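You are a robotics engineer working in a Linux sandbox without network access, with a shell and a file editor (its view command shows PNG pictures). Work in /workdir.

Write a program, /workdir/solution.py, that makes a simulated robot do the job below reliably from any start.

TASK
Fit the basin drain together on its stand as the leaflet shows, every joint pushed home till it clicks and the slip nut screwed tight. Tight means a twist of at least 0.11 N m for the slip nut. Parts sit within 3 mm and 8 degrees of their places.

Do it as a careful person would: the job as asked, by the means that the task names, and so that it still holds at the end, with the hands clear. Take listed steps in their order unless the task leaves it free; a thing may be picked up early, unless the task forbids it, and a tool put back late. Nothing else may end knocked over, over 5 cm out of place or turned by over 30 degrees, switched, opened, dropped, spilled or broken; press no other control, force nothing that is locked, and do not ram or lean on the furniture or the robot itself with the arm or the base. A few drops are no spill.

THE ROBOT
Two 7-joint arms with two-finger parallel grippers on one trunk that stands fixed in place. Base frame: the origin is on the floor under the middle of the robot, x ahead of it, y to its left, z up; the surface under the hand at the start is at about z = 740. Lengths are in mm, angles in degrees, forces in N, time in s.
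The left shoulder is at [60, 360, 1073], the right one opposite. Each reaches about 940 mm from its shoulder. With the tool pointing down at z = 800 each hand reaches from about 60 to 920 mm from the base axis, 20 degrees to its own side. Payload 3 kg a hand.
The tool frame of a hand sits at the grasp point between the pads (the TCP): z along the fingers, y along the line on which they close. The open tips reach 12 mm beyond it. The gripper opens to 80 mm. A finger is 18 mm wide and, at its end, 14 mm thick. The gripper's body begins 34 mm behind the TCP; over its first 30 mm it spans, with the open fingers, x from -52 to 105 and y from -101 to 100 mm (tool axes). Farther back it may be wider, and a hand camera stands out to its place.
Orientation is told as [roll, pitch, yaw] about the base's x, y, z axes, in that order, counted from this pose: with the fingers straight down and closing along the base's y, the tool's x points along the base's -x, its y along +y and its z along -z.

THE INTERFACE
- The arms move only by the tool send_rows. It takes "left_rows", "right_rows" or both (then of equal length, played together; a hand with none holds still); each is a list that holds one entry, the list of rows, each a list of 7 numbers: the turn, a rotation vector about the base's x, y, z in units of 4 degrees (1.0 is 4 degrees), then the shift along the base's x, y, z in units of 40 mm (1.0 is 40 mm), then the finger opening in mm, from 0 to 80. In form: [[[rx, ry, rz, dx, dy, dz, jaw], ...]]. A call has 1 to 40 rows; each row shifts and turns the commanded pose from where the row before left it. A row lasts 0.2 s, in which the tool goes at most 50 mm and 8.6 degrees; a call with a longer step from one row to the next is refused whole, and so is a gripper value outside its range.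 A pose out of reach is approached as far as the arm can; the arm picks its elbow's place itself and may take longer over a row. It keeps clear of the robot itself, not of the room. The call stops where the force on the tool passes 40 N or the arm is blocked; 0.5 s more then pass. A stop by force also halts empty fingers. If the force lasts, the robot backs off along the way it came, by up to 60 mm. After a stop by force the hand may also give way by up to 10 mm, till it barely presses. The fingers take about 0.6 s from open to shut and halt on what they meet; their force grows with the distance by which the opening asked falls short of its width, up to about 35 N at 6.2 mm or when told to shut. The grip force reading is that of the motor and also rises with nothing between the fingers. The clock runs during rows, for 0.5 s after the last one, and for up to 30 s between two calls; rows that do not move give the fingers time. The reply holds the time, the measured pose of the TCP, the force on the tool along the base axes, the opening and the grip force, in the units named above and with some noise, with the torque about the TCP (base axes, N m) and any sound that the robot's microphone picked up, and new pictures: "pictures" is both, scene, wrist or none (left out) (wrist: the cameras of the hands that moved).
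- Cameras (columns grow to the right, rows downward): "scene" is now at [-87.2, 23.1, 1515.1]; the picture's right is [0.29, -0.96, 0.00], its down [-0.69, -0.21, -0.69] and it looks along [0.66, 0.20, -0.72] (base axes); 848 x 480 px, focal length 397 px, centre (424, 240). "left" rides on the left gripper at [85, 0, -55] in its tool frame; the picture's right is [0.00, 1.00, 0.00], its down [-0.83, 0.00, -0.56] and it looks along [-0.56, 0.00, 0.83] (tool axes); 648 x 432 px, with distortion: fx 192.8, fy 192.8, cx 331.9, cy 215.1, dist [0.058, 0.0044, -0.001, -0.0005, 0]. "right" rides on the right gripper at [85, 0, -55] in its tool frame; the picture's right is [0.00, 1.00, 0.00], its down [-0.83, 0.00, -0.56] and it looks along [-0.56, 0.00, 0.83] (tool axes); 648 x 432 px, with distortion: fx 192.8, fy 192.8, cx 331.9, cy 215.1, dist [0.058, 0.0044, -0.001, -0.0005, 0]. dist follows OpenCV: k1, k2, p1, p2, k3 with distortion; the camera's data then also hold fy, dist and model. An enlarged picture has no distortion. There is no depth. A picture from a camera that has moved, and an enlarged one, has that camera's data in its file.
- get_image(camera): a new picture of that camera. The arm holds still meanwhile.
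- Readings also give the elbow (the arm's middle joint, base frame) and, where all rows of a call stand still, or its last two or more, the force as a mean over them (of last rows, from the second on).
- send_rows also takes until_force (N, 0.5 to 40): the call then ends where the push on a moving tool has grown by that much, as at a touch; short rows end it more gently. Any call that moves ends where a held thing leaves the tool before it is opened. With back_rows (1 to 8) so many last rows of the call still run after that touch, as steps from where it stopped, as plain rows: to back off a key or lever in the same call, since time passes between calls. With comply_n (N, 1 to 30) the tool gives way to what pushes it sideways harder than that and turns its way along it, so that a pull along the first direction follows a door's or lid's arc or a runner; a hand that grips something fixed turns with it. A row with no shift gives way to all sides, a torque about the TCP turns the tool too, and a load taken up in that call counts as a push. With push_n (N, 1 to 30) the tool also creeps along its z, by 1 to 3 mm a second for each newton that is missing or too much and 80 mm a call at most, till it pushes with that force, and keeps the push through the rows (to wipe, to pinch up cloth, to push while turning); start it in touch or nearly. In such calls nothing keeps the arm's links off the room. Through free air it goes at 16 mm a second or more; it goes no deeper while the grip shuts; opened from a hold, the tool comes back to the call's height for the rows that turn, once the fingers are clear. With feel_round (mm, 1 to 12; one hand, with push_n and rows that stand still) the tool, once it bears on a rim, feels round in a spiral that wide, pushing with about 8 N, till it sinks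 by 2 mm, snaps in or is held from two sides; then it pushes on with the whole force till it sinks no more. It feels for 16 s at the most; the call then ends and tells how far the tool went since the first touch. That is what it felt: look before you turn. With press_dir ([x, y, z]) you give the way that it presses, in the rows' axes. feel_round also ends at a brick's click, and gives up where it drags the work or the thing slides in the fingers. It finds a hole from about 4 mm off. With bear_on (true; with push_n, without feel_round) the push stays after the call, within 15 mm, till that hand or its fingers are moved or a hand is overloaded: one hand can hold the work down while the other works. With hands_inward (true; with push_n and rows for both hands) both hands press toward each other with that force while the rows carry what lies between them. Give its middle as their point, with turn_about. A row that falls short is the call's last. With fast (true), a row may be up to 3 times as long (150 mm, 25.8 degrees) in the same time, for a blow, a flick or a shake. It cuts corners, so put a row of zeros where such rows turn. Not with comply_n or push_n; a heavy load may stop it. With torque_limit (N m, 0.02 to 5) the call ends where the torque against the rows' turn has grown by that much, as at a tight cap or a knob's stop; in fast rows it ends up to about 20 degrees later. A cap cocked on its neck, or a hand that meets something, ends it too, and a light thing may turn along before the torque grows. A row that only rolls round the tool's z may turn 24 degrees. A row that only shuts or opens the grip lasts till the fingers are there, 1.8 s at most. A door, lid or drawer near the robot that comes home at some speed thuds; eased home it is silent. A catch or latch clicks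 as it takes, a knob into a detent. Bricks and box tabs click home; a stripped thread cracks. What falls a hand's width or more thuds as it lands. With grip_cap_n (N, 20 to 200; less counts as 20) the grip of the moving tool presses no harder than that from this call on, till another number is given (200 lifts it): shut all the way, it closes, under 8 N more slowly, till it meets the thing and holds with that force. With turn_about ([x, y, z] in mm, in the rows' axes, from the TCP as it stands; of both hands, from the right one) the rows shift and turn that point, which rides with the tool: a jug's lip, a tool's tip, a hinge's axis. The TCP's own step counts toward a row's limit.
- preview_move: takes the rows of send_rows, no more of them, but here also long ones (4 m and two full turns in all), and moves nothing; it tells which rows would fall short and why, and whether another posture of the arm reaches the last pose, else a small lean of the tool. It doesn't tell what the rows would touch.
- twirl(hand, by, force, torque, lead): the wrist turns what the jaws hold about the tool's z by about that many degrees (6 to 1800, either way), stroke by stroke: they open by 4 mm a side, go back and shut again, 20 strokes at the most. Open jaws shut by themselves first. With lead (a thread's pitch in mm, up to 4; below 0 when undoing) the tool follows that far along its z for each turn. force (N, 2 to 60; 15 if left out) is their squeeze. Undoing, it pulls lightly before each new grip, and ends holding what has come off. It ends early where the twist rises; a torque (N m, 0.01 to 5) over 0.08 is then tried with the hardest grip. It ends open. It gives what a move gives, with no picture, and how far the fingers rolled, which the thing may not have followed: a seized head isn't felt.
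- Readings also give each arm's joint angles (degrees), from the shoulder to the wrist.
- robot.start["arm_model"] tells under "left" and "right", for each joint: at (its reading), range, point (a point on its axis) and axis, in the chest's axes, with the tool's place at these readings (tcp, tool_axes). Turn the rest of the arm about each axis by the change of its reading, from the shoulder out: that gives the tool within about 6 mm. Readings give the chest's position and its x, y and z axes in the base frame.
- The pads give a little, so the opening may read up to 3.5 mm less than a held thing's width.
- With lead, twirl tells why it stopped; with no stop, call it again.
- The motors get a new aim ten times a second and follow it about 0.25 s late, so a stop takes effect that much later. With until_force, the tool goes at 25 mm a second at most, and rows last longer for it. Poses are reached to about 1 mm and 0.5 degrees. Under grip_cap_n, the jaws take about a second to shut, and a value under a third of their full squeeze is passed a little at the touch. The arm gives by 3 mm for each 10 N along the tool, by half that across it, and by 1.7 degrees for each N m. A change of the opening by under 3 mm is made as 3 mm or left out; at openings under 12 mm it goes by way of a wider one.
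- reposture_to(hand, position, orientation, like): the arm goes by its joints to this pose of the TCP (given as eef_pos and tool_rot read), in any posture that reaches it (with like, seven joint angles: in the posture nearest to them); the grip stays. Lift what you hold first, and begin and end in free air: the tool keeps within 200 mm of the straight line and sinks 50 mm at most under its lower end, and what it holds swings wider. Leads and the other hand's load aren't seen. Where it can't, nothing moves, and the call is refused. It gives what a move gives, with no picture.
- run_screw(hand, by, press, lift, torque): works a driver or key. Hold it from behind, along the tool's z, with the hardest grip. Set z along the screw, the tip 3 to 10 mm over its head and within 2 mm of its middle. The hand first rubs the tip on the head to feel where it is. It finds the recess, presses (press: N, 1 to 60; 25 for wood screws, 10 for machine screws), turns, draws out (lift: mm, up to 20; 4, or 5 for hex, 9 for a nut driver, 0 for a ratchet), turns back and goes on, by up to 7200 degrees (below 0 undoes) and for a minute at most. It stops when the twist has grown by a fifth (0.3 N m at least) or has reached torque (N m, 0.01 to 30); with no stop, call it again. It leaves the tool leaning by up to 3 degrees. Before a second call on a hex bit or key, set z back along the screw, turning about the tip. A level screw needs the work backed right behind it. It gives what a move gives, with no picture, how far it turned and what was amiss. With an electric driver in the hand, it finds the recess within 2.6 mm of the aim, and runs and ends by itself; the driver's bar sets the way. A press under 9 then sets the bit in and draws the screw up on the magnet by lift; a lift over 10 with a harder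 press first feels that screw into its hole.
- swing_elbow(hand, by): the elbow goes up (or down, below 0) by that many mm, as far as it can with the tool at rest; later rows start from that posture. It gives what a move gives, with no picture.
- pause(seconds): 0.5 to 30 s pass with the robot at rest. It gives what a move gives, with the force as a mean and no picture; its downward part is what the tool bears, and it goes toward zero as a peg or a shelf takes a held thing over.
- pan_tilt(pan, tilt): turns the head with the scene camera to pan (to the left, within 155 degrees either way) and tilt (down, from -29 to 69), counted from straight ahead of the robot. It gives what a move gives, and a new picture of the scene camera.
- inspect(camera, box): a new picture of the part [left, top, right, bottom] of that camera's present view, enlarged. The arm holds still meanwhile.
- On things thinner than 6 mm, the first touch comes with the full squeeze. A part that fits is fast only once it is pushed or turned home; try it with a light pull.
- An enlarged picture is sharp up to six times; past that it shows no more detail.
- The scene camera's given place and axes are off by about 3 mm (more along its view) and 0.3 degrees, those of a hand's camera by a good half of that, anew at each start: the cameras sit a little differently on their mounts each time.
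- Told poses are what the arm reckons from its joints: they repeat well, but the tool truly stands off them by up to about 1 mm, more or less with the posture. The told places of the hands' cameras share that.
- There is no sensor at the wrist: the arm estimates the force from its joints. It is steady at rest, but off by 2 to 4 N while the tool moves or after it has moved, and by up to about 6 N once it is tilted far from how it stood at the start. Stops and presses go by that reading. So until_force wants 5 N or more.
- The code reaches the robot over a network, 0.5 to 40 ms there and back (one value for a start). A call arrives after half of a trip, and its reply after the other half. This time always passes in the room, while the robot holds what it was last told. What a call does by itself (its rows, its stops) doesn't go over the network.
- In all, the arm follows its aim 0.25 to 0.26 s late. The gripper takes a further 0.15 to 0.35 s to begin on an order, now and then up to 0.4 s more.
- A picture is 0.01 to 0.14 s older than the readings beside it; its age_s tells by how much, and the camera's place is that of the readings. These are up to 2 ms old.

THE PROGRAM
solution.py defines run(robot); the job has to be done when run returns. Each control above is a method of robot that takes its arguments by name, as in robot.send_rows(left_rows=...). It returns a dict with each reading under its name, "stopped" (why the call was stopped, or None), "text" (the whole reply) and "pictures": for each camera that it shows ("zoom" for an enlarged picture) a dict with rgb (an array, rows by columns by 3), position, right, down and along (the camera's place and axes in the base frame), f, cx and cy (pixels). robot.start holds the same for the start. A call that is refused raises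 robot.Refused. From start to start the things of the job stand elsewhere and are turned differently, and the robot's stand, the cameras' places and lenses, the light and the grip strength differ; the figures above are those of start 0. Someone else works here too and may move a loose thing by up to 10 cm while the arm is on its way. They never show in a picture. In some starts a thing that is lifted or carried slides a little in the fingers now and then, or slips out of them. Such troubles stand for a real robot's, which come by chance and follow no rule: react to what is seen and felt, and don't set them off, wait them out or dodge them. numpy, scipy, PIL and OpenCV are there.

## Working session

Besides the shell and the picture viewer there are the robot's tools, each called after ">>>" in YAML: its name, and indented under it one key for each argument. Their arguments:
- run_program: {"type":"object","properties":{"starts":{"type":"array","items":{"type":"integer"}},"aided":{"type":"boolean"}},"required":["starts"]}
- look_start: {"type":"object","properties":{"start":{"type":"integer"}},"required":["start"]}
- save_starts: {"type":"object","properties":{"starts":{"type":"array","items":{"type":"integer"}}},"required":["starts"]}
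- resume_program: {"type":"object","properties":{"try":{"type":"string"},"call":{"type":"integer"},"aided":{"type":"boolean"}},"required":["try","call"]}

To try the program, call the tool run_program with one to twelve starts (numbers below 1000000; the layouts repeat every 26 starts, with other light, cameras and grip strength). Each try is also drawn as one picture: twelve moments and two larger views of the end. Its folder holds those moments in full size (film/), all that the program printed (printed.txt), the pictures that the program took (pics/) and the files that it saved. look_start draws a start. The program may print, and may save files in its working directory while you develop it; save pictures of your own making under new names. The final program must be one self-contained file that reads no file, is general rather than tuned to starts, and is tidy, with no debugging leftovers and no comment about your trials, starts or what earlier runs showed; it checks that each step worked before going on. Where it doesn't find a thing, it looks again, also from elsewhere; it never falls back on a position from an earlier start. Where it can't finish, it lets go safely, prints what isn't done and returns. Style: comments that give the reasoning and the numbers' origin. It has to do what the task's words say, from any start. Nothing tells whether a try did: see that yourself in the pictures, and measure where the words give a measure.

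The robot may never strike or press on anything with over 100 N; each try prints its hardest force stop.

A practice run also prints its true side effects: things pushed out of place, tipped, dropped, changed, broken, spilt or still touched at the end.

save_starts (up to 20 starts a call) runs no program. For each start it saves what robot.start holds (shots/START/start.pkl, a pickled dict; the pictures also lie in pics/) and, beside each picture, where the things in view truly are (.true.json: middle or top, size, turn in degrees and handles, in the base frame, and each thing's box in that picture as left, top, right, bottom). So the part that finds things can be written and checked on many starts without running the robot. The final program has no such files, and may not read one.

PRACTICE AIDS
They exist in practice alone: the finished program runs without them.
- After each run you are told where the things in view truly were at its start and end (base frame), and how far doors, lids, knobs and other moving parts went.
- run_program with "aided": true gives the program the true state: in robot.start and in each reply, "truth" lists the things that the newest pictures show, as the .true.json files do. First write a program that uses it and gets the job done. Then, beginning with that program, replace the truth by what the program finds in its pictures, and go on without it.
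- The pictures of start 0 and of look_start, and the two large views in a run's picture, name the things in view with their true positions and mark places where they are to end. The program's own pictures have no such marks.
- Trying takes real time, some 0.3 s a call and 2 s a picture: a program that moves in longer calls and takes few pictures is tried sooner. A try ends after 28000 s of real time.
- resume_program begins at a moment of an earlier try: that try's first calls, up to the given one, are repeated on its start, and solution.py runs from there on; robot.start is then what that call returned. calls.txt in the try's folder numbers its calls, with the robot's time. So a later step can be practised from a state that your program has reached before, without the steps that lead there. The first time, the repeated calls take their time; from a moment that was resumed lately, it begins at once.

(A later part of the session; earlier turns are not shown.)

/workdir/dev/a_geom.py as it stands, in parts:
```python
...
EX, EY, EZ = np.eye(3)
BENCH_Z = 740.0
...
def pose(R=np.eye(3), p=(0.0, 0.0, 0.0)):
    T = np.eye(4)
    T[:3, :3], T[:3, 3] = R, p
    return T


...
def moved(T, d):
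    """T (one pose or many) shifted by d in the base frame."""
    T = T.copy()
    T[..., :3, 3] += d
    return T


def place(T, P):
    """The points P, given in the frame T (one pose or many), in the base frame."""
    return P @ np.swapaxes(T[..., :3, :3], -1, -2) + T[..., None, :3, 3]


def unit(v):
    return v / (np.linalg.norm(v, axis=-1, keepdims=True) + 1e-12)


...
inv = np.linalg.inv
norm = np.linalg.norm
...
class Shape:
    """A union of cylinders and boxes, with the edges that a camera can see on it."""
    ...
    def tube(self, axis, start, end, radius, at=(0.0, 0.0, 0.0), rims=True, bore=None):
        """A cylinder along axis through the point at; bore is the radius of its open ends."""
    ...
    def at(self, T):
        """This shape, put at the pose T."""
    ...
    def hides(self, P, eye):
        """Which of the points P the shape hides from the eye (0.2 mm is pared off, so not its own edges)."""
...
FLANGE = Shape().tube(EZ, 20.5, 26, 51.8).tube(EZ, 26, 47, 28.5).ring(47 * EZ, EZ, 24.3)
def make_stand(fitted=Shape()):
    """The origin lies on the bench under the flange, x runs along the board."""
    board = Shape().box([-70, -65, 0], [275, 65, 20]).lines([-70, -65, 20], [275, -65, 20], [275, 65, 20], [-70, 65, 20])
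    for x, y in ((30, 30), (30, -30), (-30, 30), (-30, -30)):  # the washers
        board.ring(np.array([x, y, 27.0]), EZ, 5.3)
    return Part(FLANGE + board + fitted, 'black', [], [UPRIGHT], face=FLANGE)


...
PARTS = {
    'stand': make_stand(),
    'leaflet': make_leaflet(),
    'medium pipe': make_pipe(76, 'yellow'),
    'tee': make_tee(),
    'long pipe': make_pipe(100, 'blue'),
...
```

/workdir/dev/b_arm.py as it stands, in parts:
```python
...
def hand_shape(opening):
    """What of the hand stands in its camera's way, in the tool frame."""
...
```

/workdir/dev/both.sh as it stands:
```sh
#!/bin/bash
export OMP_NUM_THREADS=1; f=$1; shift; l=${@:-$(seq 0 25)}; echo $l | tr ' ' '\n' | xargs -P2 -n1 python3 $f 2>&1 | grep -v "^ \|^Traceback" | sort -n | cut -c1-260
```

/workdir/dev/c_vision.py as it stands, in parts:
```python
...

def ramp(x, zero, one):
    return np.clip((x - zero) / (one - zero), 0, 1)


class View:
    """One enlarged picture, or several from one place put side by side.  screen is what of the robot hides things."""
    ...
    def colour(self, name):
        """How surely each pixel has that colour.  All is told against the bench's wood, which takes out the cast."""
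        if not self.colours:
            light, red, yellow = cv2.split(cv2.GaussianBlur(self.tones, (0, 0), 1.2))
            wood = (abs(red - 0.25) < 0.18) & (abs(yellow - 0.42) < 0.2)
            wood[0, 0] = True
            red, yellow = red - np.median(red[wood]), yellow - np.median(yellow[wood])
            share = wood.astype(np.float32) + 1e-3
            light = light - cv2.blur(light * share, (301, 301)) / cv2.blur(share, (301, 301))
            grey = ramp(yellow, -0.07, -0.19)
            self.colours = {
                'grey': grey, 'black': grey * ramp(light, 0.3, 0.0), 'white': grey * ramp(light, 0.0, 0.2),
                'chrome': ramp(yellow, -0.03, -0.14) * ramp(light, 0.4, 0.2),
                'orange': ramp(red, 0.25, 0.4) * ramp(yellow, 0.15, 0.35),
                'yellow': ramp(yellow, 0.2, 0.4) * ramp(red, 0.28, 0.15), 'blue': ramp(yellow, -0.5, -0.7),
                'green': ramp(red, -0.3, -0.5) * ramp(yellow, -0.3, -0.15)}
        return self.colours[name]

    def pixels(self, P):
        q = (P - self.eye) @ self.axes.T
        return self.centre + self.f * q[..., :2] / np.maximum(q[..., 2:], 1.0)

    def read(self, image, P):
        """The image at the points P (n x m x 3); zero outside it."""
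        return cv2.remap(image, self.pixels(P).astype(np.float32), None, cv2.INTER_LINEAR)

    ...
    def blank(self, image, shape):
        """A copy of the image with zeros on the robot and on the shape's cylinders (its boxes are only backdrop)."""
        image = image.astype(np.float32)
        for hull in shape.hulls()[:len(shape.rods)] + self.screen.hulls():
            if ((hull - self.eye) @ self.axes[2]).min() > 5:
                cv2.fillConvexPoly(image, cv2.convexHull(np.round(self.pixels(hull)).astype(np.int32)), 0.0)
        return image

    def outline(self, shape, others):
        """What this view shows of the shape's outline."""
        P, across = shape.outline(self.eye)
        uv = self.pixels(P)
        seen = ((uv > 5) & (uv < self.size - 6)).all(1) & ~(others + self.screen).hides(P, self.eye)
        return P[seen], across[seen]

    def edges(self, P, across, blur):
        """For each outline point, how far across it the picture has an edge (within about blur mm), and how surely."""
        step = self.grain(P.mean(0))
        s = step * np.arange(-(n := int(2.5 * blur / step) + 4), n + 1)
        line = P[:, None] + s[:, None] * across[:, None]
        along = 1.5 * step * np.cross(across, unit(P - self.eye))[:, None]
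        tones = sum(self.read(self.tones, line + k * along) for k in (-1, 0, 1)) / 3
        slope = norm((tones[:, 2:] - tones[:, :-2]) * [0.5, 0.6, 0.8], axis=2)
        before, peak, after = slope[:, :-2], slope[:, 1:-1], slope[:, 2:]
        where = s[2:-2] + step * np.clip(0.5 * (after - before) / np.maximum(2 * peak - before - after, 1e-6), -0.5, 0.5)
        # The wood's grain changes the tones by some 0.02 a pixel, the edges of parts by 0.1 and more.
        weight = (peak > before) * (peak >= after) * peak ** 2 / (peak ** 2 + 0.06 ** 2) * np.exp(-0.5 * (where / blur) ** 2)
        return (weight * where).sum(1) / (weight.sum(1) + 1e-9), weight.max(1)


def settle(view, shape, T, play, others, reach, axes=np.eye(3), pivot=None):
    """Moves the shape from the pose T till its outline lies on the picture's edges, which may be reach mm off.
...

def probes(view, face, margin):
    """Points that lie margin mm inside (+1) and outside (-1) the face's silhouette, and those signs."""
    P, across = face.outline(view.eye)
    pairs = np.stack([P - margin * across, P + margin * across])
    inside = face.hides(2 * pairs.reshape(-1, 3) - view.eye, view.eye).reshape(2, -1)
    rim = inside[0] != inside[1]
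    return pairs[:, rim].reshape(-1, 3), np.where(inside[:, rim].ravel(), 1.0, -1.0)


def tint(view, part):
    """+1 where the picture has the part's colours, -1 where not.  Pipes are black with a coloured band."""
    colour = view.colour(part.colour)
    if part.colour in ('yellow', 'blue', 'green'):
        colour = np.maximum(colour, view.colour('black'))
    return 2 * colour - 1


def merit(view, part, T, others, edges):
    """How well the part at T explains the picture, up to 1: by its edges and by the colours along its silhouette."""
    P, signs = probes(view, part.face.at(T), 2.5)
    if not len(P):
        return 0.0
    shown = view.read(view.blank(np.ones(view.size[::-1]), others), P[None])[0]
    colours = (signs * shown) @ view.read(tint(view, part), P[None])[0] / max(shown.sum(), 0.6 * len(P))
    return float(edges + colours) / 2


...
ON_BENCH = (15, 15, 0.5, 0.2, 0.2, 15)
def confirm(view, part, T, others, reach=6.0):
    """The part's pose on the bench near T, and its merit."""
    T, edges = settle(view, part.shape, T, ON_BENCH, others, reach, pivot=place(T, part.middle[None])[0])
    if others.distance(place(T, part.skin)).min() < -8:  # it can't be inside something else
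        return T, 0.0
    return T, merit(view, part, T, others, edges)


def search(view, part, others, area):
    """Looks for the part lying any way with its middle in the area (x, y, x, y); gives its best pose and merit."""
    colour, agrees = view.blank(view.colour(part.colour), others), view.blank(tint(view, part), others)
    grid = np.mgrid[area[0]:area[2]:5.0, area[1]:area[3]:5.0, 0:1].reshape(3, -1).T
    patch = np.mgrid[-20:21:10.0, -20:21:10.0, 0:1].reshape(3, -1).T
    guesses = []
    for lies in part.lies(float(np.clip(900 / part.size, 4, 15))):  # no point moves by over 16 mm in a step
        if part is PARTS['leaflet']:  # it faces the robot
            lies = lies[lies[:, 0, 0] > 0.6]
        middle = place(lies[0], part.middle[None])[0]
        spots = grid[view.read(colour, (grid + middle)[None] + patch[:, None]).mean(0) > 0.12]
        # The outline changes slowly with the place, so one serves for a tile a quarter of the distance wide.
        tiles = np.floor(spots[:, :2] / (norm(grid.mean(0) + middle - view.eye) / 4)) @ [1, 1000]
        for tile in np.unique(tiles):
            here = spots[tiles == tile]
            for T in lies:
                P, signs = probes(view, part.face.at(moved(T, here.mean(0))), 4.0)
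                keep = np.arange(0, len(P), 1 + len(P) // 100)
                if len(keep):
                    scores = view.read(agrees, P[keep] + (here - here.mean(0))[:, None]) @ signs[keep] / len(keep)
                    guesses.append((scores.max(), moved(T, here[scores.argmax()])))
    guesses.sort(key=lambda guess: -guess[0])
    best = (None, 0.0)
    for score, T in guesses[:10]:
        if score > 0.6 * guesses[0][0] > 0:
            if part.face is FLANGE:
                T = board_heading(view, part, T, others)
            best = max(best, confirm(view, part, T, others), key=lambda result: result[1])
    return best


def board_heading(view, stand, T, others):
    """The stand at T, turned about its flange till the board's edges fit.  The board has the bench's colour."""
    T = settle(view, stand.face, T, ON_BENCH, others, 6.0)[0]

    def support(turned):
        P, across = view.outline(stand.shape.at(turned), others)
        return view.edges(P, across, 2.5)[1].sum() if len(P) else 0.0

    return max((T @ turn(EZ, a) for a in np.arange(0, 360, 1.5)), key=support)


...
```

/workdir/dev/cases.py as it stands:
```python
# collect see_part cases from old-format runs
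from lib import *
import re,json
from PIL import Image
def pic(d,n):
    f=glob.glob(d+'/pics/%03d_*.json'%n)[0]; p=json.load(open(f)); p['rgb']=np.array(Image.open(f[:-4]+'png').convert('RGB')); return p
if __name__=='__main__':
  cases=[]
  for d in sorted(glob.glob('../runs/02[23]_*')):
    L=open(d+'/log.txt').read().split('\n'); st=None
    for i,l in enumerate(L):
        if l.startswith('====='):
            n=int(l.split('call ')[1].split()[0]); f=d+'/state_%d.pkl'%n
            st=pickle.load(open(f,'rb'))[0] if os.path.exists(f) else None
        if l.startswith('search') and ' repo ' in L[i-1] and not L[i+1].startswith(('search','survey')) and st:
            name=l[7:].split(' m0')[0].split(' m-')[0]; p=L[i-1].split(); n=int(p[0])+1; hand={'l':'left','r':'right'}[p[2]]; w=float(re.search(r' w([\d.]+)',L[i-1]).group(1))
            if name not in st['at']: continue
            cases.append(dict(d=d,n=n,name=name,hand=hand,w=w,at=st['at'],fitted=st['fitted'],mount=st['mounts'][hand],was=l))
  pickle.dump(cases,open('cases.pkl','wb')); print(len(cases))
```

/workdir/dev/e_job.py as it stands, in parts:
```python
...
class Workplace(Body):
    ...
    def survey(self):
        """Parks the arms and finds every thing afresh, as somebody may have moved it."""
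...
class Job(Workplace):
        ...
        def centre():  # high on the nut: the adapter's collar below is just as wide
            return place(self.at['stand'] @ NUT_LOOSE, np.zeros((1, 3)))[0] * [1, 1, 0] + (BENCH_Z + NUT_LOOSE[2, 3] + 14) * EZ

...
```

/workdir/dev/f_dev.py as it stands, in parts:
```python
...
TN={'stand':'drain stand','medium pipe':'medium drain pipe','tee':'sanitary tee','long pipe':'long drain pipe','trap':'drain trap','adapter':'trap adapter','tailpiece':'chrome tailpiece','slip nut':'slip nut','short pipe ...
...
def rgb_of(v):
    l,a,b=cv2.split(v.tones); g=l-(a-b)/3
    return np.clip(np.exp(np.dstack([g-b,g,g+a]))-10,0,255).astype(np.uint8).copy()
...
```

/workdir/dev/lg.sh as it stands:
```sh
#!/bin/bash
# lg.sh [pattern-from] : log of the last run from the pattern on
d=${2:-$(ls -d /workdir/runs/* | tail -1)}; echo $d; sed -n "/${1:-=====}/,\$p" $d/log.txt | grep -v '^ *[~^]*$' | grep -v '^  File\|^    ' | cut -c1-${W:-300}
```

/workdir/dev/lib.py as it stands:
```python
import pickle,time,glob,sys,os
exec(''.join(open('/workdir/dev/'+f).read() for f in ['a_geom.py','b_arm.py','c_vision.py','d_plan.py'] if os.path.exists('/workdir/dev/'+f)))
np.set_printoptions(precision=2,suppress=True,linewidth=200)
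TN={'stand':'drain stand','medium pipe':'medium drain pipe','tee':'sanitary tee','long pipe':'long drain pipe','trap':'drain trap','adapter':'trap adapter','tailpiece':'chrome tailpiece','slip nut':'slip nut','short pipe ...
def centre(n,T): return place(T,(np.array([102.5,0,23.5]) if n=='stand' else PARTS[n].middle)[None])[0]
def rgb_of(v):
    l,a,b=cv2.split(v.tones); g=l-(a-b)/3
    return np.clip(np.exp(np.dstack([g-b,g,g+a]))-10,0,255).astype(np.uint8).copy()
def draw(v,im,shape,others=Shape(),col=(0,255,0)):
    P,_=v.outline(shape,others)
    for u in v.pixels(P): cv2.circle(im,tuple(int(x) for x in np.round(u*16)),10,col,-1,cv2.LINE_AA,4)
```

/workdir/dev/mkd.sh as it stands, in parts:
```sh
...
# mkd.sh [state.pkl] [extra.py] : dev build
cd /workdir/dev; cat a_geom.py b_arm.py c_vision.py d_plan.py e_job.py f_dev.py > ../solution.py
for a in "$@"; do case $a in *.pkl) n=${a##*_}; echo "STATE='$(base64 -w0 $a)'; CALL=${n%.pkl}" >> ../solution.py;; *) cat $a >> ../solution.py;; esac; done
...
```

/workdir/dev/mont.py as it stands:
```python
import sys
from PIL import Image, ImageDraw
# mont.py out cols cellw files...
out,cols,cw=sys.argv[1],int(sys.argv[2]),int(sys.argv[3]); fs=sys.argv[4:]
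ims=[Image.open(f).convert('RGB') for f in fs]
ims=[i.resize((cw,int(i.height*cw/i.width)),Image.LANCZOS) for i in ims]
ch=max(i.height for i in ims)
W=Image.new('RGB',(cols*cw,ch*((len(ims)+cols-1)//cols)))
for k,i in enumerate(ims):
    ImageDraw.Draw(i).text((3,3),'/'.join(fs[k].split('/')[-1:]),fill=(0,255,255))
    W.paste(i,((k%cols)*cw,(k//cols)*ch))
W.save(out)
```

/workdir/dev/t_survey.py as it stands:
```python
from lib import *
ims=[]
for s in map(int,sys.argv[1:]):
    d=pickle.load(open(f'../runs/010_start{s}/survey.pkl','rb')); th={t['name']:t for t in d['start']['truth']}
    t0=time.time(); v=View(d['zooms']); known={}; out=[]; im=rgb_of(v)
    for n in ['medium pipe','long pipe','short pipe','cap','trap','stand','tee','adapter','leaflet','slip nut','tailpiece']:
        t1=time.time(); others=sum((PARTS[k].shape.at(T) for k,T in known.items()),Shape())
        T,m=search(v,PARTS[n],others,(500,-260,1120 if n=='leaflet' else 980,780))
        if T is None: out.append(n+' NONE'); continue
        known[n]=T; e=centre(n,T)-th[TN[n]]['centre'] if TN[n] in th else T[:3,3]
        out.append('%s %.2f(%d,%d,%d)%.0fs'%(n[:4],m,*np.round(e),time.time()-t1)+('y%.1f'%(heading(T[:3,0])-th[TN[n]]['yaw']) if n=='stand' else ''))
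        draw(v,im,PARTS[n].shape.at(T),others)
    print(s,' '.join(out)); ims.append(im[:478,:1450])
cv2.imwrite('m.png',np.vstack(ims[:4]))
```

```bash
cd /workdir/dev; cat > t_part.py <<'E'
from cases import *
cases=pickle.load(open('cases.pkl','rb'))
def load(c):
    p=pic(c['d'],c['n']); cam=pose(np.array([p['right'],p['down'],p['along']]).T,p['position']); tool=cam@inv(c['mount'])
    v=View([p],hand_shape(c['w']+1).at(tool)); parts=dict(PARTS); parts['stand']=make_stand(sum((PARTS[n].shape.at(T) for n,T in c['fitted'].items()),Shape()))
    others=sum((parts[n].shape.at(T) for n,T in c['at'].items() if n!=c['name']),Shape())
    f=c['d']+'/truths.pkl'; tr=pickle.load(open(f,'rb'))[c['n']].get(TN[c['name']]) if os.path.exists(f) else None
    return v,others,tr
if __name__=='__main__':
  ims=[]
  for i,c in enumerate(cases):
    if sys.argv[1:] and str(i) not in sys.argv[1:]: continue
    v,others,tr=load(c); part=PARTS[c['name']]; was=c['at'][c['name']]
    if tr is None or norm(centre(c['name'],was)-tr['centre'])>20: continue
    x,y,_=centre(c['name'],was); t0=time.time()
    T,m=search(v,part,others,(x-25,y-25,x+26,y+26)); t1=time.time()
    T2,m2=confirm(v,part,was,others,10.0)
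    e=lambda T: 99 if T is None else norm(centre(c['name'],T)-tr['centre'])
    if sys.argv[1:] or m<0.55 or e(T)>3 or e(T2)>3: print(i,c['d'][-7:],c['n'],c['name'],'prior %.0f search m%.2f e%.1f %.1fs | confirm m%.2f e%.1f'%(e(was),m,e(T),t1-t0,m2,e(T2)))
    if sys.argv[1:]:
        im=rgb_of(v); draw(v,im,part.shape.at(T2),others)
        if T is not None: draw(v,im,part.shape.at(T),others,(255,0,255))
        ti=cv2.cvtColor(((v.blank(tint(v,part),others)+1)*127).astype(np.uint8),cv2.COLOR_GRAY2BGR)
        cv2.imwrite('/tmp/c%d.png'%i,im); cv2.imwrite('/tmp/c%dt.png'%i,ti)
E
python3 t_part.py
```

```text
Traceback (most recent call last):
  File "/workdir/dev/t_part.py", line 13, in <module>
    v,others,tr=load(c); part=PARTS[c['name']]; was=c['at'][c['name']]
                ~~~~^^^
  File "/workdir/dev/t_part.py", line 4, in load
    p=pic(c['d'],c['n']); cam=pose(np.array([p['right'],p['down'],p['along']]).T,p['position']); tool=cam@inv(c['mount'])
  File "/workdir/dev/cases.py", line 6, in pic
    f=glob.glob(d+'/pics/%03d_*.json'%n)[0]; p=json.load(open(f)); p['rgb']=np.array(Image.open(f[:-4]+'png').convert('RGB')); return p
      ~~~~~~~~~~~~~~~~~~~~~~~~~~~~~~~~~~^^^
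IndexError: list index out of range
```

```bash
cd /workdir/dev; python3 - <<'E'
import pickle,glob
for c in pickle.load(open('cases.pkl','rb')):
    if not glob.glob(c['d']+'/pics/%03d_*.json'%c['n']): print(c['d'][-11:],c['n'],end='; ')
E
for d in ../runs/02[23]_*; do echo $d $(ls $d/pics | wc -l) $(ls $d/pics | tail -1) $(tail -1 $d/calls.txt); done
```

```text
022_start18 47; 022_start18 77; 022_start18 221; 022_start18 345; 022_start18 375; /022_start4 43; 023_start27 39; 023_start27 59; 023_start27 152; 023_start27 193; 023_start27 222; 023_start27 248; 023_start27 392; 023_start27 420; 023_start30 43; 023_start30 63; 023_start30 82; 023_start30 154; 023_start30 171; 023_start30 211; 023_start30 236; 023_start30 260; 023_start36 40; 023_start36 59; 023_start36 87; 023_start36 189; 023_start36 201; 023_start36 204; 023_start36 207; 023_start36 214; 023_start36 224; 023_start36 227; 023_start36 237; 023_start36 240; 023_start36 247; 023_start36 254; 023_start36 261; 023_start36 268; 023_start37 35; 023_start37 67; 023_start37 102; 023_start37 105; 023_start37 109; 023_start37 117; 023_start37 121; 023_start37 138; 023_start37 141; 023_start37 145; 023_start37 153; 023_start37 157; 023_start40 47; 023_start40 65; 023_start40 71; 023_start40 104; 023_start40 111; 023_start40 118; 023_start40 125; 023_start40 132; 023_start49 37; 023_start49 67; 023_start49 109; 023_start49 159; 023_start49 204; ../runs/022_start18 146 445_zoom.png 397 666.2 s inspect
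../runs/022_start4 68 082_zoom.png 69 93.0 s inspect
../runs/023_start27 146 492_zoom.png 442 742.3 s inspect
../runs/023_start30 172 420_zoom.png 375 651.7 s inspect
../runs/023_start36 148 312_zoom.png 272 516.8 s inspect
../runs/023_start37 132 227_zoom.png 195 297.6 s reposture_to
../runs/023_start40 102 179_zoom.png 150 239.3 s inspect
../runs/023_start49 162 369_zoom.png 333 564.5 s reposture_to
```

```bash
cd /workdir/dev; python3 - <<'E'
s=open('cases.py').read()
s=s.replace("f=glob.glob(d+'/pics/%03d_*.json'%n)[0];","k=[int(l.split()[0]) for l in open(d+'/calls.txt') if 'inspect' in l].index(n); f=sorted(glob.glob(d+'/pics/*_zoom.json'),key=lambda f:int(f.split('/')[-1].split('_')[0]))[k];")
open('cases.py','w').write(s)
E
python3 t_part.py
```

```text
12 start27 134 trap prior 2 search m0.69 e3.1 0.6s | confirm m0.69 e3.1
14 start27 193 adapter prior 3 search m0.80 e4.2 0.4s | confirm m0.80 e4.3
16 start27 248 slip nut prior 4 search m0.88 e4.1 0.3s | confirm m0.89 e4.1
17 start27 392 short pipe prior 6 search m0.82 e3.6 0.1s | confirm m0.85 e4.0
19 start30 43 tee prior 5 search m0.72 e3.4 1.1s | confirm m0.72 e3.3
20 start30 63 tee prior 5 search m0.00 e99.0 0.0s | confirm m0.00 e5.0
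21 start30 82 tee prior 5 search m0.00 e99.0 0.0s | confirm m0.00 e5.0
22 start30 114 long pipe prior 3 search m0.85 e3.4 0.2s | confirm m0.86 e3.5
26 start30 236 tailpiece prior 1 search m0.50 e2.1 0.1s | confirm m0.50 e2.1
30 start36 87 long pipe prior 5 search m0.53 e18.0 0.2s | confirm m0.81 e1.8
72 start40 65 tee prior 1 search m0.00 e99.0 0.0s | confirm m0.00 e1.4
73 start40 68 tee prior 1 search m0.00 e99.0 0.0s | confirm m-0.01 e1.4
74 start40 71 tee prior 1 search m0.00 e99.0 0.0s | confirm m0.00 e1.4
75 start40 97 long pipe prior 10 search m0.00 e99.0 0.0s | confirm m0.18 e5.4
76 start40 104 long pipe prior 10 search m0.00 e99.0 0.0s | confirm m0.14 e6.6
77 start40 111 long pipe prior 10 search m0.00 e99.0 0.0s | confirm m0.19 e7.6
78 start40 118 long pipe prior 10 search m0.00 e99.0 0.0s | confirm m0.17 e8.5
79 start40 125 long pipe prior 10 search m0.00 e99.0 0.0s | confirm m0.14 e6.5
80 start40 132 long pipe prior 10 search m0.00 e99.0 0.0s | confirm m0.15 e8.2
81 start40 139 long pipe prior 10 search m0.00 e99.0 0.0s | confirm m0.13 e5.9
82 start40 146 long pipe prior 10 search m0.00 e99.0 0.0s | confirm m0.17 e6.9
84 start49 67 long pipe prior 1 search m0.65 e6.0 0.1s | confirm m0.83 e3.6
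85 start49 109 trap prior 7 search m0.74 e3.6 1.1s | confirm m0.75 e3.6
```

```bash
cd /workdir/dev; python3 t_part.py 30 75 84 26; python3 mont.py /tmp/m.png 4 400 /tmp/c30.png /tmp/c30t.png /tmp/c75.png /tmp/c75t.png /tmp/c84.png /tmp/c84t.png /tmp/c26.png /tmp/c26t.png
```

```text
26 start30 236 tailpiece prior 1 search m0.50 e2.1 0.1s | confirm m0.50 e2.1
30 start36 87 long pipe prior 5 search m0.53 e18.0 0.2s | confirm m0.81 e1.8
75 start40 97 long pipe prior 10 search m0.00 e99.0 0.0s | confirm m0.18 e5.4
84 start49 67 long pipe prior 1 search m0.65 e6.0 0.1s | confirm m0.83 e3.6
```

View /tmp/m.png

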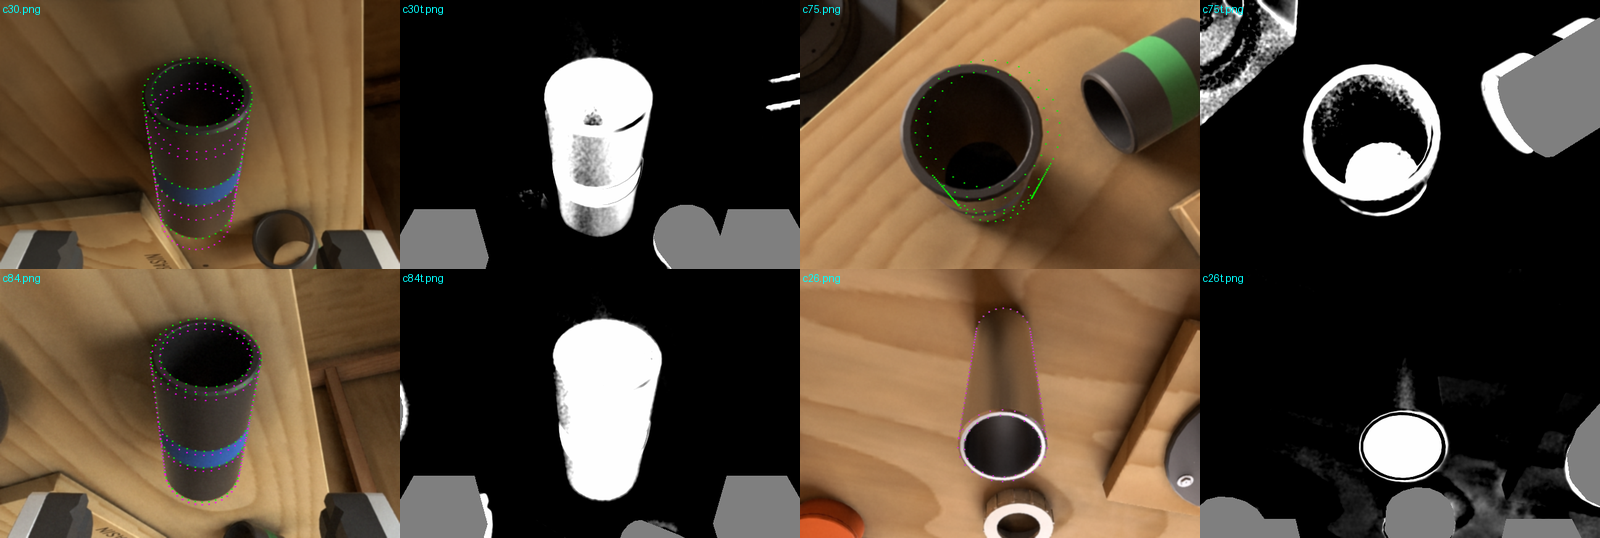

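```bash
cd /workdir/dev; python3 - <<'E'
import json,glob,collections
c=collections.defaultdict(collections.Counter)
for s in range(26):
    f=glob.glob(f'../shots/{s}/pics/*scene*.true.json') or glob.glob(f'../shots/{s}/*scene*.true.json')
    d=json.load(open(f[0])); d=d if isinstance(d,list) else d.get('things',d)
    for t in d: c[t['name']][t.get('tilt')]+=1
for k,v in c.items(): print(k,dict(v))
E
python3 t_survey.py 0 1 3 11 13 15 16 18 21 23 24 25
```

```text
drain stand {0: 26}
chrome tailpiece {0: 26}
medium drain pipe {90: 23, 0: 3}
sanitary tee {90: 22, 0: 4}
long drain pipe {90: 24, 0: 2}
drain trap {90: 26}
trap adapter {0: 26}
slip nut {0: 26}
short drain pipe {90: 23, 0: 3}
test cap {0: 26}
lead plug {90: 8}
leaflet {0: 1}
0 medi 0.68(0,7,0)0s long 0.75(0,4,0)0s shor 0.76(0,5,0)0s cap 0.83(-2,8,0)0s trap 0.70(1,6,0)4s stan 0.80(-1,7,1)1sy0.2 tee 0.66(1,9,0)4s adap 0.78(-1,6,-1)1s leaf 0.83(889,220,753)1s slip 0.80(-1,7,0)1s tail 0.66(-1,8,0)0s
1 medi 0.74(11,3,0)0s long 0.73(9,0,0)0s shor 0.73(9,1,0)0s cap 0.85(11,3,0)0s trap 0.75(12,1,0)3s stan 0.77(10,1,1)1sy-0.4 tee 0.74(14,3,0)2s adap 0.83(10,2,-1)0s leaf 0.80(972,344,753)1s slip 0.84(11,3,0)0s tail 0.47(9,2,0)0s
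3 medi 0.80(-3,3,0)0s long 0.78(-2,2,0)0s shor 0.77(-2,1,0)0s cap 0.87(-3,3,0)0s trap 0.78(0,2,-1)3s stan 0.80(-4,2,0)1sy0.0 tee 0.77(-3,2,0)3s adap 0.81(-2,2,-1)0s leaf 0.75(911,173,754)1s slip 0.86(-2,4,0)0s tail 0.54(-2,3,0)0s
11 medi 0.73(5,-1,0)0s long 0.69(4,-2,0)0s shor 0.79(4,-2,0)0s cap 0.80(4,-2,0)0s trap 0.73(5,-2,-1)2s stan 0.73(4,-2,0)1sy0.2 tee 0.76(4,0,0)2s adap 0.81(5,-2,-1)0s leaf 0.78(1008,196,754)0s slip 0.81(6,-1,0)0s tail 0.49(2,-3,0)0s
13 medi 0.74(4,1,0)0s long 0.77(5,0,0)0s shor 0.76(4,0,0)0s cap 0.85(3,2,0)0s trap 0.73(6,0,0)3s stan 0.77(3,0,1)1sy0.0 tee 0.78(4,2,0)3s adap 0.82(4,1,-1)1s leaf 0.75(903,228,754)1s slip 0.82(3,2,0)0s tail 0.40(1,1,0)0s
15 medi 0.73(2,7,0)0s long 0.80(2,5,0)0s shor 0.75(2,6,0)0s cap 0.87(2,7,0)0s trap 0.78(2,6,-1)4s stan 0.82(1,6,0)1sy-0.5 tee 0.73(4,7,0)3s adap 0.81(2,6,-1)1s leaf 0.78(923,158,754)1s slip 0.81(2,6,0)0s tail 0.73(2,7,0)0s
16 medi 0.72(5,-2,0)0s long 0.78(7,-3,0)0s shor 0.77(6,-2,0)0s cap 0.86(5,-3,0)0s trap 0.68(9,-2,0)3s stan 0.82(6,-3,0)1sy0.4 tee 0.71(5,-2,0)2s adap 0.79(6,-3,-1)0s leaf 0.86(996,200,754)1s slip 0.86(4,-3,0)0s tail 0.62(5,-1,0)0s
18 medi 0.78(10,2,0)0s long 0.80(8,1,0)0s shor 0.82(6,0,0)0s cap 0.87(10,3,0)0s trap 0.74(5,2,0)3s stan 0.81(7,1,0)2sy-0.7 tee 0.81(10,2,0)3s adap 0.83(10,2,-1)1s leaf 0.78(868,166,754)1s slip 0.85(8,2,0)0s tail 0.60(10,2,0)0s
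21 medi 0.74(1,-2,0)0s long 0.73(1,-2,0)0s shor 0.77(1,-3,0)0s cap 0.85(3,-1,0)0s trap 0.77(1,-2,-1)3s stan 0.77(1,-2,0)1sy-0.6 tee 0.73(4,-1,0)3s adap 0.82(2,-1,-1)1s leaf 0.76(907,229,754)1s slip 0.84(3,-1,0)0s tail 0.45(0,-2,0)0s
23 medi 0.73(-1,9,0)0s long 0.77(2,5,0)0s shor 0.78(1,5,0)0s cap 0.84(0,7,0)0s trap 0.74(3,6,0)3s stan 0.79(1,7,0)1sy0.2 tee 0.81(0,7,0)3s adap 0.80(-1,8,-1)0s leaf 0.81(897,125,754)1s slip 0.81(0,10,0)0s tail 0.62(-1,8,0)0s
24 medi 0.81(5,9,0)0s long 0.72(6,6,0)0s shor 0.82(5,7,0)0s cap 0.89(6,13,0)0s trap 0.77(9,8,0)3s stan 0.79(5,9,1)1sy0.8 tee 0.80(6,13,0)3s adap 0.81(5,8,-1)0s leaf 0.88(963,155,753)1s slip 0.46(3,11,0)0s tail 0.50(2,9,0)0s
25 medi 0.77(-3,-2,0)0s long 0.73(-2,-2,0)0s shor 0.76(-1,-2,0)0s cap 0.83(-4,-2,0)0s trap 0.77(1,-1,-1)2s stan 0.76(-4,-3,0)1sy-0.1 tee 0.73(-3,-3,0)2s adap 0.78(-2,-2,-1)0s leaf 0.84(1001,169,754)1s slip 0.80(-3,-2,0)0s tail 0.45(-6,-2,0)0s
```

```bash
cd /workdir/dev; python3 - <<'E'
s=open('c_vision.py').read()
s=s.replace("""                'grey': grey, 'black': grey * ramp(light, 0.3, 0.0), 'white': grey * ramp(light, 0.0, 0.2),
""","""                'grey': grey, 'white': grey * ramp(light, 0.0, 0.2),
                'black': np.maximum(grey * ramp(light, 0.3, 0.0), ramp(light, -0.9, -1.3)),
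""")
s=s.replace("""    def pixels(self, P):""","""    def creases(self, blur):
        \"\"\"The edges, smeared by blur pixels, as the cosine and sine of twice their direction; up to 1 long.\"\"\"
        dx, dy = (cv2.Sobel(self.tones, cv2.CV_32F, *order, scale=0.25) * TONE_WEIGHTS for order in ((1, 0), (0, 1)))
        xx, yy, xy = (dx * dx).sum(2), (dy * dy).sum(2), (dx * dy).sum(2)
        pairs = blur * cv2.GaussianBlur(np.dstack([xx - yy, 2 * xy]) / (xx + yy + FAINT ** 2)[..., None], (0, 0), blur)
        return pairs / np.maximum(norm(pairs, axis=2, keepdims=True), 1)

    def pixels(self, P):""")
s=s.replace("""* [0.5, 0.6, 0.8], axis=2)""","""* TONE_WEIGHTS, axis=2)""")
s=s.replace("""        # The wood's grain changes the tones by some 0.02 a pixel, the edges of parts by 0.1 and more.
""","")
s=s.replace("(peak ** 2 + 0.06 ** 2)","(peak ** 2 + FAINT ** 2)")
s=s.replace("""def ramp(x, zero, one):""","""TONE_WEIGHTS = np.float32([0.5, 0.6, 0.8])  # brightness counts least at an edge, as shadows have edges too
FAINT = 0.06  # the wood's grain changes the tones by some 0.02 a pixel, the edges of parts by 0.1 and more


def ramp(x, zero, one):""")
a=s.index("def probes("); b=s.index("def tint(")
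s=s[:a]+'''def probes(view, face, P, across, margin):
    """Points that lie margin mm inside (+1) and outside (-1) the silhouette in the face's outline, and those signs."""
    pairs = np.stack([P - margin * across, P + margin * across])
    inside = face.hides(2 * pairs.reshape(-1, 3) - view.eye, view.eye).reshape(2, -1)
    rim = inside[0] != inside[1]
    return pairs[:, rim].reshape(-1, 3), np.where(inside[:, rim].ravel(), 1.0, -1.0)


'''+s[b:]
s=s.replace("""    P, signs = probes(view, part.face.at(T), 2.5)
""","""    face = part.face.at(T)
    P, signs = probes(view, face, *face.outline(view.eye), 2.5)
""")
a=s.index("def search("); b=s.index("def board_heading(")
s=s[:a]+'''def search(view, part, others, area):
    """Looks for the part lying any way with its middle in the area (x, y, x, y); gives its best pose and merit."""
    grid = np.mgrid[area[0]:area[2]:5.0, area[1]:area[3]:5.0, 0:1].reshape(3, -1).T
    distance = norm(grid.mean(0) + (BENCH_Z + 25) * EZ - view.eye)
    colour, agrees = view.blank(view.colour(part.colour), others), view.blank(tint(view, part), others)
    creases = view.blank(view.creases(2.2 * view.f / distance), others)

    def rough_merits(T, steps):
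        """For the part at T shifted by each of the steps; some 80 points of its outline do for that."""
        face = part.face.at(T)
        P, across = face.outline(view.eye)
        P, across = P[::1 + len(P) // 90], across[::1 + len(P) // 90]
        Q, signs = probes(view, face, P, across, 4.0)
        if not len(Q):
            return np.zeros(len(steps))
        u, v = unit(view.pixels(P + across) - view.pixels(P)).T
        edges = (view.read(creases, P + steps[:, None]) * np.stack([u * u - v * v, 2 * u * v], 1)).sum(2).mean(1)
        return edges + view.read(agrees, Q + steps[:, None]) @ signs / len(Q)

    patch = np.mgrid[-20:21:10.0, -20:21:10.0, 0:1].reshape(3, -1).T
    guesses = []
    for lies in part.lies(float(np.clip(900 / part.size, 4, 15))):  # no point moves by over 16 mm in a step
        if part is PARTS['leaflet']:  # it faces the robot
            lies = lies[lies[:, 0, 0] > 0.6]
        spots = grid
        if len(grid) > 500 and part.colour != 'chrome':  # only where its colour shows; but chrome mirrors the wood
            spots = grid[view.read(colour, (grid + place(lies[0], part.middle[None]))[None] + patch[:, None]).mean(0) > 0.12]
        # The outline changes slowly with the place, so one serves for a tile a quarter of the distance wide.
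        tiles = np.floor(spots[:, :2] / (distance / 4)) @ [1, 1000]
        for tile in np.unique(tiles):
            here = spots[tiles == tile]
            for T in lies:
                scores = rough_merits(moved(T, here.mean(0)), here - here.mean(0))
                guesses.append((scores.max(), moved(T, here[scores.argmax()])))
    guesses.sort(key=lambda guess: -guess[0])
    best = (None, 0.0)
    for score, T in guesses[:10]:
        if score > 0.6 * guesses[0][0] > 0:
            if part.face is FLANGE:
                T = board_heading(view, part, T, others)
            best = max(best, confirm(view, part, T, others), key=lambda result: result[1])
    return best


'''+s[b:]
open('c_vision.py','w').write(s)
E
python3 t_part.py | grep -v " tee prior . search m0.0"; python3 t_survey.py 0 1 13 21 24 25
```

```text
12 start27 134 trap prior 2 search m0.67 e3.1 0.8s | confirm m0.67 e3.1
14 start27 193 adapter prior 3 search m0.80 e4.2 0.4s | confirm m0.80 e4.3
16 start27 248 slip nut prior 4 search m0.88 e4.1 0.2s | confirm m0.89 e4.1
17 start27 392 short pipe prior 6 search m0.82 e3.6 0.1s | confirm m0.85 e4.0
19 start30 43 tee prior 5 search m0.72 e3.4 0.9s | confirm m0.72 e3.3
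22 start30 114 long pipe prior 3 search m0.86 e3.4 0.2s | confirm m0.86 e3.5
26 start30 236 tailpiece prior 1 search m0.50 e2.1 0.1s | confirm m0.50 e2.1
73 start40 68 tee prior 1 search m0.10 e23.7 0.5s | confirm m-0.01 e1.4
75 start40 97 long pipe prior 10 search m0.69 e1.7 0.1s | confirm m0.25 e5.4
76 start40 104 long pipe prior 10 search m0.71 e2.4 0.1s | confirm m0.19 e6.6
77 start40 111 long pipe prior 10 search m0.69 e1.5 0.1s | confirm m0.21 e7.6
78 start40 118 long pipe prior 10 search m0.70 e2.1 0.1s | confirm m0.19 e8.5
79 start40 125 long pipe prior 10 search m0.69 e2.1 0.1s | confirm m0.20 e6.5
80 start40 132 long pipe prior 10 search m0.70 e2.3 0.1s | confirm m0.18 e8.2
81 start40 139 long pipe prior 10 search m0.69 e2.0 0.1s | confirm m0.19 e5.9
82 start40 146 long pipe prior 10 search m0.70 e1.9 0.1s | confirm m0.20 e6.9
84 start49 67 long pipe prior 1 search m0.83 e3.2 0.2s | confirm m0.83 e3.6
85 start49 109 trap prior 7 search m0.74 e3.6 1.0s | confirm m0.74 e3.6
0 medi 0.68(0,7,0)0s long 0.75(0,4,0)0s shor 0.76(0,5,0)0s cap 0.83(-2,8,0)0s trap 0.68(1,6,0)6s stan 0.80(-1,7,1)1sy0.2 tee 0.66(1,9,0)6s adap 0.78(-1,6,-1)1s leaf 0.83(889,220,753)2s slip 0.80(-1,7,0)1s tail 0.66(-1,8,0)2s
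1 medi 0.74(11,3,0)0s long 0.73(9,0,0)0s shor 0.73(10,1,0)0s cap 0.85(11,3,0)0s trap 0.72(12,1,0)4s stan 0.77(10,1,1)1sy-0.4 tee 0.74(14,3,0)4s adap 0.83(10,2,-1)1s leaf 0.80(972,344,753)1s slip 0.84(11,3,0)0s tail 0.47(9,2,0)2s
13 medi 0.74(4,1,0)0s long 0.77(5,0,0)0s shor 0.76(4,0,0)0s cap 0.85(3,2,0)0s trap 0.70(6,0,0)4s stan 0.77(3,0,1)1sy0.0 tee 0.78(4,2,0)5s adap 0.82(4,1,-1)1s leaf 0.75(903,228,754)2s slip 0.82(3,2,0)1s tail 0.40(1,1,0)2s
21 medi 0.74(1,-2,0)0s long 0.73(1,-2,0)0s shor 0.77(1,-3,0)0s cap 0.85(3,-1,0)0s trap 0.77(1,-2,-1)4s stan 0.77(1,-2,0)1sy-0.6 tee 0.73(4,-1,0)5s adap 0.82(2,-1,-1)1s leaf 0.76(907,229,754)2s slip 0.84(3,-1,0)1s tail 0.45(0,-2,0)2s
24 medi 0.81(5,9,0)0s long 0.72(6,6,0)0s shor 0.82(5,7,0)0s cap 0.88(6,13,0)0s trap 0.72(9,8,0)4s stan 0.79(5,9,1)2sy0.8 tee 0.80(6,13,0)5s adap 0.81(5,8,-1)1s leaf 0.88(963,155,753)1s slip 0.53(4,11,0)1s tail 0.50(2,9,0)2s
25 medi 0.77(-3,-2,0)0s long 0.73(-2,-2,0)0s shor 0.76(-1,-2,0)0s cap 0.83(-4,-2,0)0s trap 0.78(1,-1,-1)4s stan 0.76(-4,-3,0)2sy-0.1 tee 0.73(-3,-3,0)4s adap 0.78(-2,-2,-1)1s leaf 0.84(1001,169,754)1s slip 0.80(-3,-2,0)0s tail 0.45(-6,-2,0)2s
```

```bash
cd /workdir/dev; W=220 ./lg.sh "===== tee" ../runs/023_start40 | sed -n '1,/===== long/p' | grep -v "^settle" | sed 's/ | stan.*//' | sed -n 12,42p;  W=200 ./lg.sh "===== tee" ../runs/023_start30 | sed -n '1,/===== long/p' | grep  "^plan\|^search\|TROUBLE"
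```

```text
search tee m0.62 [807.  542.2 769.8] err[ 1.  -0.8  1.8] 1.1s
  48 send l t76  [746.3 563.5 840.7] [-14.8  -0.3  14.6] F [-1.1  0.3  1.9] w76.8  
  49 send l t79 {'until_force': 14} [750.9 546.3 773.1] [-14.8  -0.2  14.6] F [ 0.2 -0.1  2.4] w76.8  tee [806, 543, 768] y-76.0 t90
  50 send l t81  [750.9 546.3 772.7] [-14.9  -0.2  14.6] F [-0.9 -0.4  2.2] w54.6  
  51 send l t82  [750.  546.6 811.6] [-14.8  -0.1  14.6] F [-2.5  0.9 -1.6] w54.6  
  53 repo l t84  [ 692.2  531.1 1011.4] [-14.9  -0.1  14.6] F [-0.9 -0.5  1.1] w54.6 dq0  
  54 repo l t85  [617.2 479.3 884.1] [  5.3  41.1 -29. ] F [ 0.5 -3.4  3.3] w54.6 dq0  
  55 repo l t87  [634.8 452.9 891.2] [-103.6   88.9 -178.8] F [ 2.9 -2.4  3.4] w54.6 dq1  
  57 send l t88  [634.5 451.9 860.9] [-132.7   88.9  152.8] F [ 3.1 -2.7  5.5] w54.6  
  58 send l t91 {'until_force': 5} [635.4 451.9 848.8] [-125.8   89.   159.6] F [ 3.5 -2.3  6.5] w54.6 ['stopped in row 9 (left hand): FORCE'] tee [806, 543, 768] y-76.0 t90
  59 send l t92  [635.4 452.  848.8] [-125.5   89.   159.6] F [ 2.7 -3.   6. ] w70.6  
  60 send l t93  [647.8 404.2 847.8] [-125.8   89.   159.3] F [ 3.3 -2.7  6.3] w70.6  
  61 repo l t95  [ 562.5  478.2 1020.4] [ 11.4  44.1 -29.6] F [ 2.1 -2.2  2.2] w70.6 dq1  
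  62 repo l t97  [ 450.1  480.8 1170.1] [-0.1 -0.1 -0.1] F [-0.9 -0.7  1.9] w70.6 dq1  
plan tee ('left', 'cost 0.0', 'hold', array([-0., -0., 49.]), 'z', array([ 0.,  0., -1.]), 'q', array([  -9.,   16.,   -0.,  120.,   -0.,   44., -174.]), None) 0.4s
  63 send l t99  [ 450.3  480.8 1170. ] [-0.1  0.  -0.2] F [-0.8 -0.7  1.9] w76.8  
  64 repo l t104  [632.3 455.6 929. ] [   0.1   -0.1 -165. ] F [-0.7 -0.8  1.9] w76.8 dq1  
search tee m0.48 [615.6 458.8 795.2] err[-190.4  -84.2   27.2] 1.1s
plan tee ('left', 'cost 3.9', 'hold', array([ -0. ,  -2.6, -47.5]), 'z', array([0. , 0.9, 0.5]), 'q', array([ 18.,  31.,  -5., 112., -60.,  72., -39.]), array([629.9, 463.8, 768.3])) 0.9s
  66 repo l t109  [610.9 410.  881.6] [ -26.2   13.  -131.4] F [-0.5 -1.6  3.4] w76.8 dq0  
  67 repo l t111  [632.3 382.2 884.7] [  0.4  60.2 -90.4] F [ 3.1 -2.7  3.2] w76.8 dq1  
search tee m0.64 [614.4 457.3 795.8] err[-191.6  -85.7   27.8] 1.0s
plan tee ('left', 'cost 0.0', 'hold', array([-0., -0., 49.]), 'z', array([ 0.,  0., -1.]), 'q', array([ -10.,   16.,   -0.,  120.,   -0.,   44., -175.]), None) 0.3s
  69 repo l t116  [609.7 411.1 882.5] [ -26.1   13.  -131.6] F [ 0.5 -2.2  1.8] w76.8 dq0  
  70 repo l t119  [631.6 456.2 929. ] [  -0.3    0.  -165.5] F [-0.6 -0.9  1.7] w76.8 dq1  
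search tee m0.51 [615.7 458.4 796.1] err[-190.3  -84.6   28.1] 1.0s
  72 send l t120  [633.7 459.1 916.1] [   0.2   -0.1 -164.5] F [-0.6 -1.2  3. ] w76.8  
  73 send l t124 {'until_force': 14} [633.8 458.1 844. ] [  -0.1    0.  -164.9] F [-0.3 -1.4  1.8] w76.8  tee [806, 543, 768] y-76.0 t90
  74 send l t124  [633.5 458.2 845.4] [  -0.1    0.  -164.9] F [-0.6 -0.4  1.6] w76.8  
  75 send l t126  [632.4 458.1 845.3] [  -0.1    0.  -164.8] F [-0.5 -1.3  0.8] w55.0  
  76 send l t127  [632.1 458.1 885.4] [  -0.1    0.  -164.8] F [-1.6  0.2  0. ] w55.0  
search tailpiece m0.00  0.3s
plan tee ('left', 'cost 6.3', 'hold', array([ -0.7,   2.8, -46.8]), 'z', array([ 0.2, -0.9,  0.3]), 'q', array([  1.,  50.,  -4.,  80., -23.,  43.,  31.]), array([595.3, 187.5, 768.3])) 2.2s
search tee m0.72 [871.7 479.3 768.6] err[-0.3  3.3  0.6] 1.2s
plan tee ('right', 'cost 3.0', 'hold', array([ 0. ,  2.6, 54.5]), 'z', array([-0. , -0.9, -0.5]), 'q', array([ 62.,  39., -10., 102., -41.,  28.,  90.]), array([ 580.1, -211.2,  795. ])) 1.6s
search tee m0.72 [603.  170.5 768.7] err[-269.  -305.5    0.7] 1.1s
plan tee ('left', 'cost 0.1', 'hold', array([-0.7,  0.4, 55.9]), 'z', array([ 0.2, -0.1, -1. ]), 'q', array([ 46.,  37.,   1.,  90.,   5.,  39., -17.]), None) 0.5s
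search tee m0.71 [ 595.8 -219.7  794.5] err[-276.2 -695.7   26.5] 1.1s
```

```bash
cd /workdir/dev; cat > t_false.py <<'E'
from lib import *
for s in map(int,sys.argv[1:]):
    d=pickle.load(open(f'../runs/010_start{s}/survey.pkl','rb'))
    v=View(d['zooms']); known={}; out=[]
    N=['medium pipe','long pipe','short pipe','cap','trap','stand','tee','adapter','leaflet','slip nut','tailpiece']
    for n in N:
        others=sum((PARTS[k].shape.at(T) for k,T in known.items()),Shape())
        known[n]=search(v,PARTS[n],others,(480,-320,1150 if n=='leaflet' else 1000,830))[0]
    others=sum((PARTS[k].shape.at(T) for k,T in known.items()),Shape())
    for n in N:
        if n=='leaflet': continue
        T,m=search(v,PARTS[n],others,(480,-320,1000,830)); out.append('%s %.2f%s'%(n[:4],m,'' if m<0.3 else centre(n,T).round()))
    print(s,' '.join(out))
E
./both.sh t_false.py 0 1 3 11 13 15 16 18 21 23 24 25
```

```text
0 medi 0.00 long 0.00 shor 0.00 cap 0.00 trap 0.61[720. -92. 769.] stan 0.00 tee 0.00 adap 0.00 slip 0.19 tail 0.71[611. 577. 795.]
1 medi 0.00 long 0.00 shor 0.00 cap 0.00 trap 0.00 stan 0.00 tee 0.16 adap 0.00 slip 0.00 tail 0.56[597. 524. 795.]
3 medi 0.00 long 0.00 shor 0.00 cap 0.00 trap 0.00 stan 0.00 tee 0.00 adap 0.00 slip 0.00 tail 0.00
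11 medi 0.00 long 0.00 shor 0.00 cap 0.00 trap 0.00 stan 0.11 tee 0.25 adap 0.19 slip 0.25 tail 0.57[767. 438. 795.]
13 medi 0.00 long 0.00 shor 0.00 cap 0.00 trap 0.00 stan 0.00 tee 0.00 adap 0.00 slip 0.00 tail 0.58[601. 523. 795.]
15 medi 0.00 long 0.00 shor 0.00 cap 0.00 trap 0.00 stan 0.00 tee 0.17 adap 0.00 slip 0.19 tail 0.69[765. 446. 795.]
16 medi 0.36[518. 280. 764.] long 0.00 shor 0.00 cap 0.00 trap 0.35[498. 353. 768.] stan 0.22 tee 0.31[914. 683. 768.] adap 0.35[530. 396. 767.] slip 0.41[961. 825. 767.] tail 0.73[893. 615. 795.]
18 medi 0.00 long 0.00 shor 0.00 cap 0.00 trap 0.00 stan 0.00 tee 0.00 adap 0.00 slip 0.00 tail 0.00
21 medi 0.00 long 0.00 shor 0.00 cap 0.00 trap 0.00 stan 0.00 tee 0.00 adap 0.00 slip 0.00 tail 0.59[590. 405. 795.]
23 medi 0.00 long 0.00 shor 0.00 cap 0.00 trap 0.00 stan 0.00 tee 0.00 adap 0.00 slip 0.44[931. -77. 767.] tail 0.65[665. 542. 795.]
24 medi 0.00 long 0.00 shor 0.00 cap 0.00 trap 0.00 stan 0.00 tee 0.17 adap 0.00 slip 0.16 tail 0.00
25 medi 0.00 long 0.00 shor 0.00 cap 0.00 trap 0.00 stan 0.00 tee 0.19 adap 0.00 slip 0.44[977. 372. 767.] tail 0.59[888. 565. 795.]
```

```bash
cd /workdir/dev; cat > t_false.py <<'E'
from lib import *
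from cases import pic
for s in sys.argv[1:]:
    if s.isdigit(): z=pickle.load(open(f'../runs/010_start{s}/survey.pkl','rb'))['zooms']
    else: z=[pic('../runs/'+s,n) for n in (4,5)]
    v=View(z); known={}; out=[]
    N=['medium pipe','long pipe','short pipe','cap','trap','stand','tee','adapter','leaflet','slip nut']
    for n in N:
        others=sum((PARTS[k].shape.at(T) for k,T in known.items()),Shape())
        known[n]=search(v,PARTS[n],others,(480,-320,1150 if n=='leaflet' else 1000,830))[0]
    others=sum((PARTS[k].shape.at(T) for k,T in known.items()),Shape())
    for i in range(2):
        T,m=search(v,PARTS['tailpiece'],others,(480,-320,1000,830)); e=settle(v,PARTS['tailpiece'].shape,T,ON_BENCH,others,2)[1]
        out.append('m%.2f e%.2f %s'%(m,e,T[:3,3].round())); others=others+Shape().tube(EZ,-60,65,30).at(T)
    print(s,' | '.join(out))
E
./both.sh t_false.py 0 1 3 11 13 15 16 18 21 23 24 25 023_start30 023_start36 023_start37 023_start40 023_start49 023_start27
```

```text
0 m0.66 e0.65 [611. 577. 795.] | m0.40 e0.57 [792. -76. 756.]
TypeError: 'NoneType' object is not subscriptable
TypeError: 'NoneType' object is not subscriptable
TypeError: 'NoneType' object is not subscriptable
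TypeError: 'NoneType' object is not subscriptable
TypeError: 'NoneType' object is not subscriptable
TypeError: 'NoneType' object is not subscriptable
TypeError: 'NoneType' object is not subscriptable
ValueError: 4 is not in list
1 m0.47 e0.51 [597. 524. 795.] | m0.24 e0.31 [675. 651. 756.]
11 m0.49 e0.46 [767. 438. 795.] | m0.36 e0.58 [841. -97. 756.]
13 m0.40 e0.42 [601. 523. 795.] | m0.39 e0.46 [836. -57. 756.]
15 m0.73 e0.68 [765. 446. 795.] | m0.21 e0.00 [660.  20. 756.]
16 m0.62 e0.68 [893. 615. 795.] | m0.42 e0.60 [ 844. -128.  756.]
21 m0.45 e0.45 [590. 405. 795.] | m0.11 e0.19 [983. -30. 756.]
023_start37 m0.46 e0.46 [761. 441. 795.] | m0.19 e0.24 [950. 228. 795.]
023_start40 m0.15 e0.21 [992. -14. 756.] | m0.10 e0.20 [689. -32. 756.]
25 m0.45 e0.42 [888. 565. 795.] | m0.30 e0.35 [684. 171. 756.]
```

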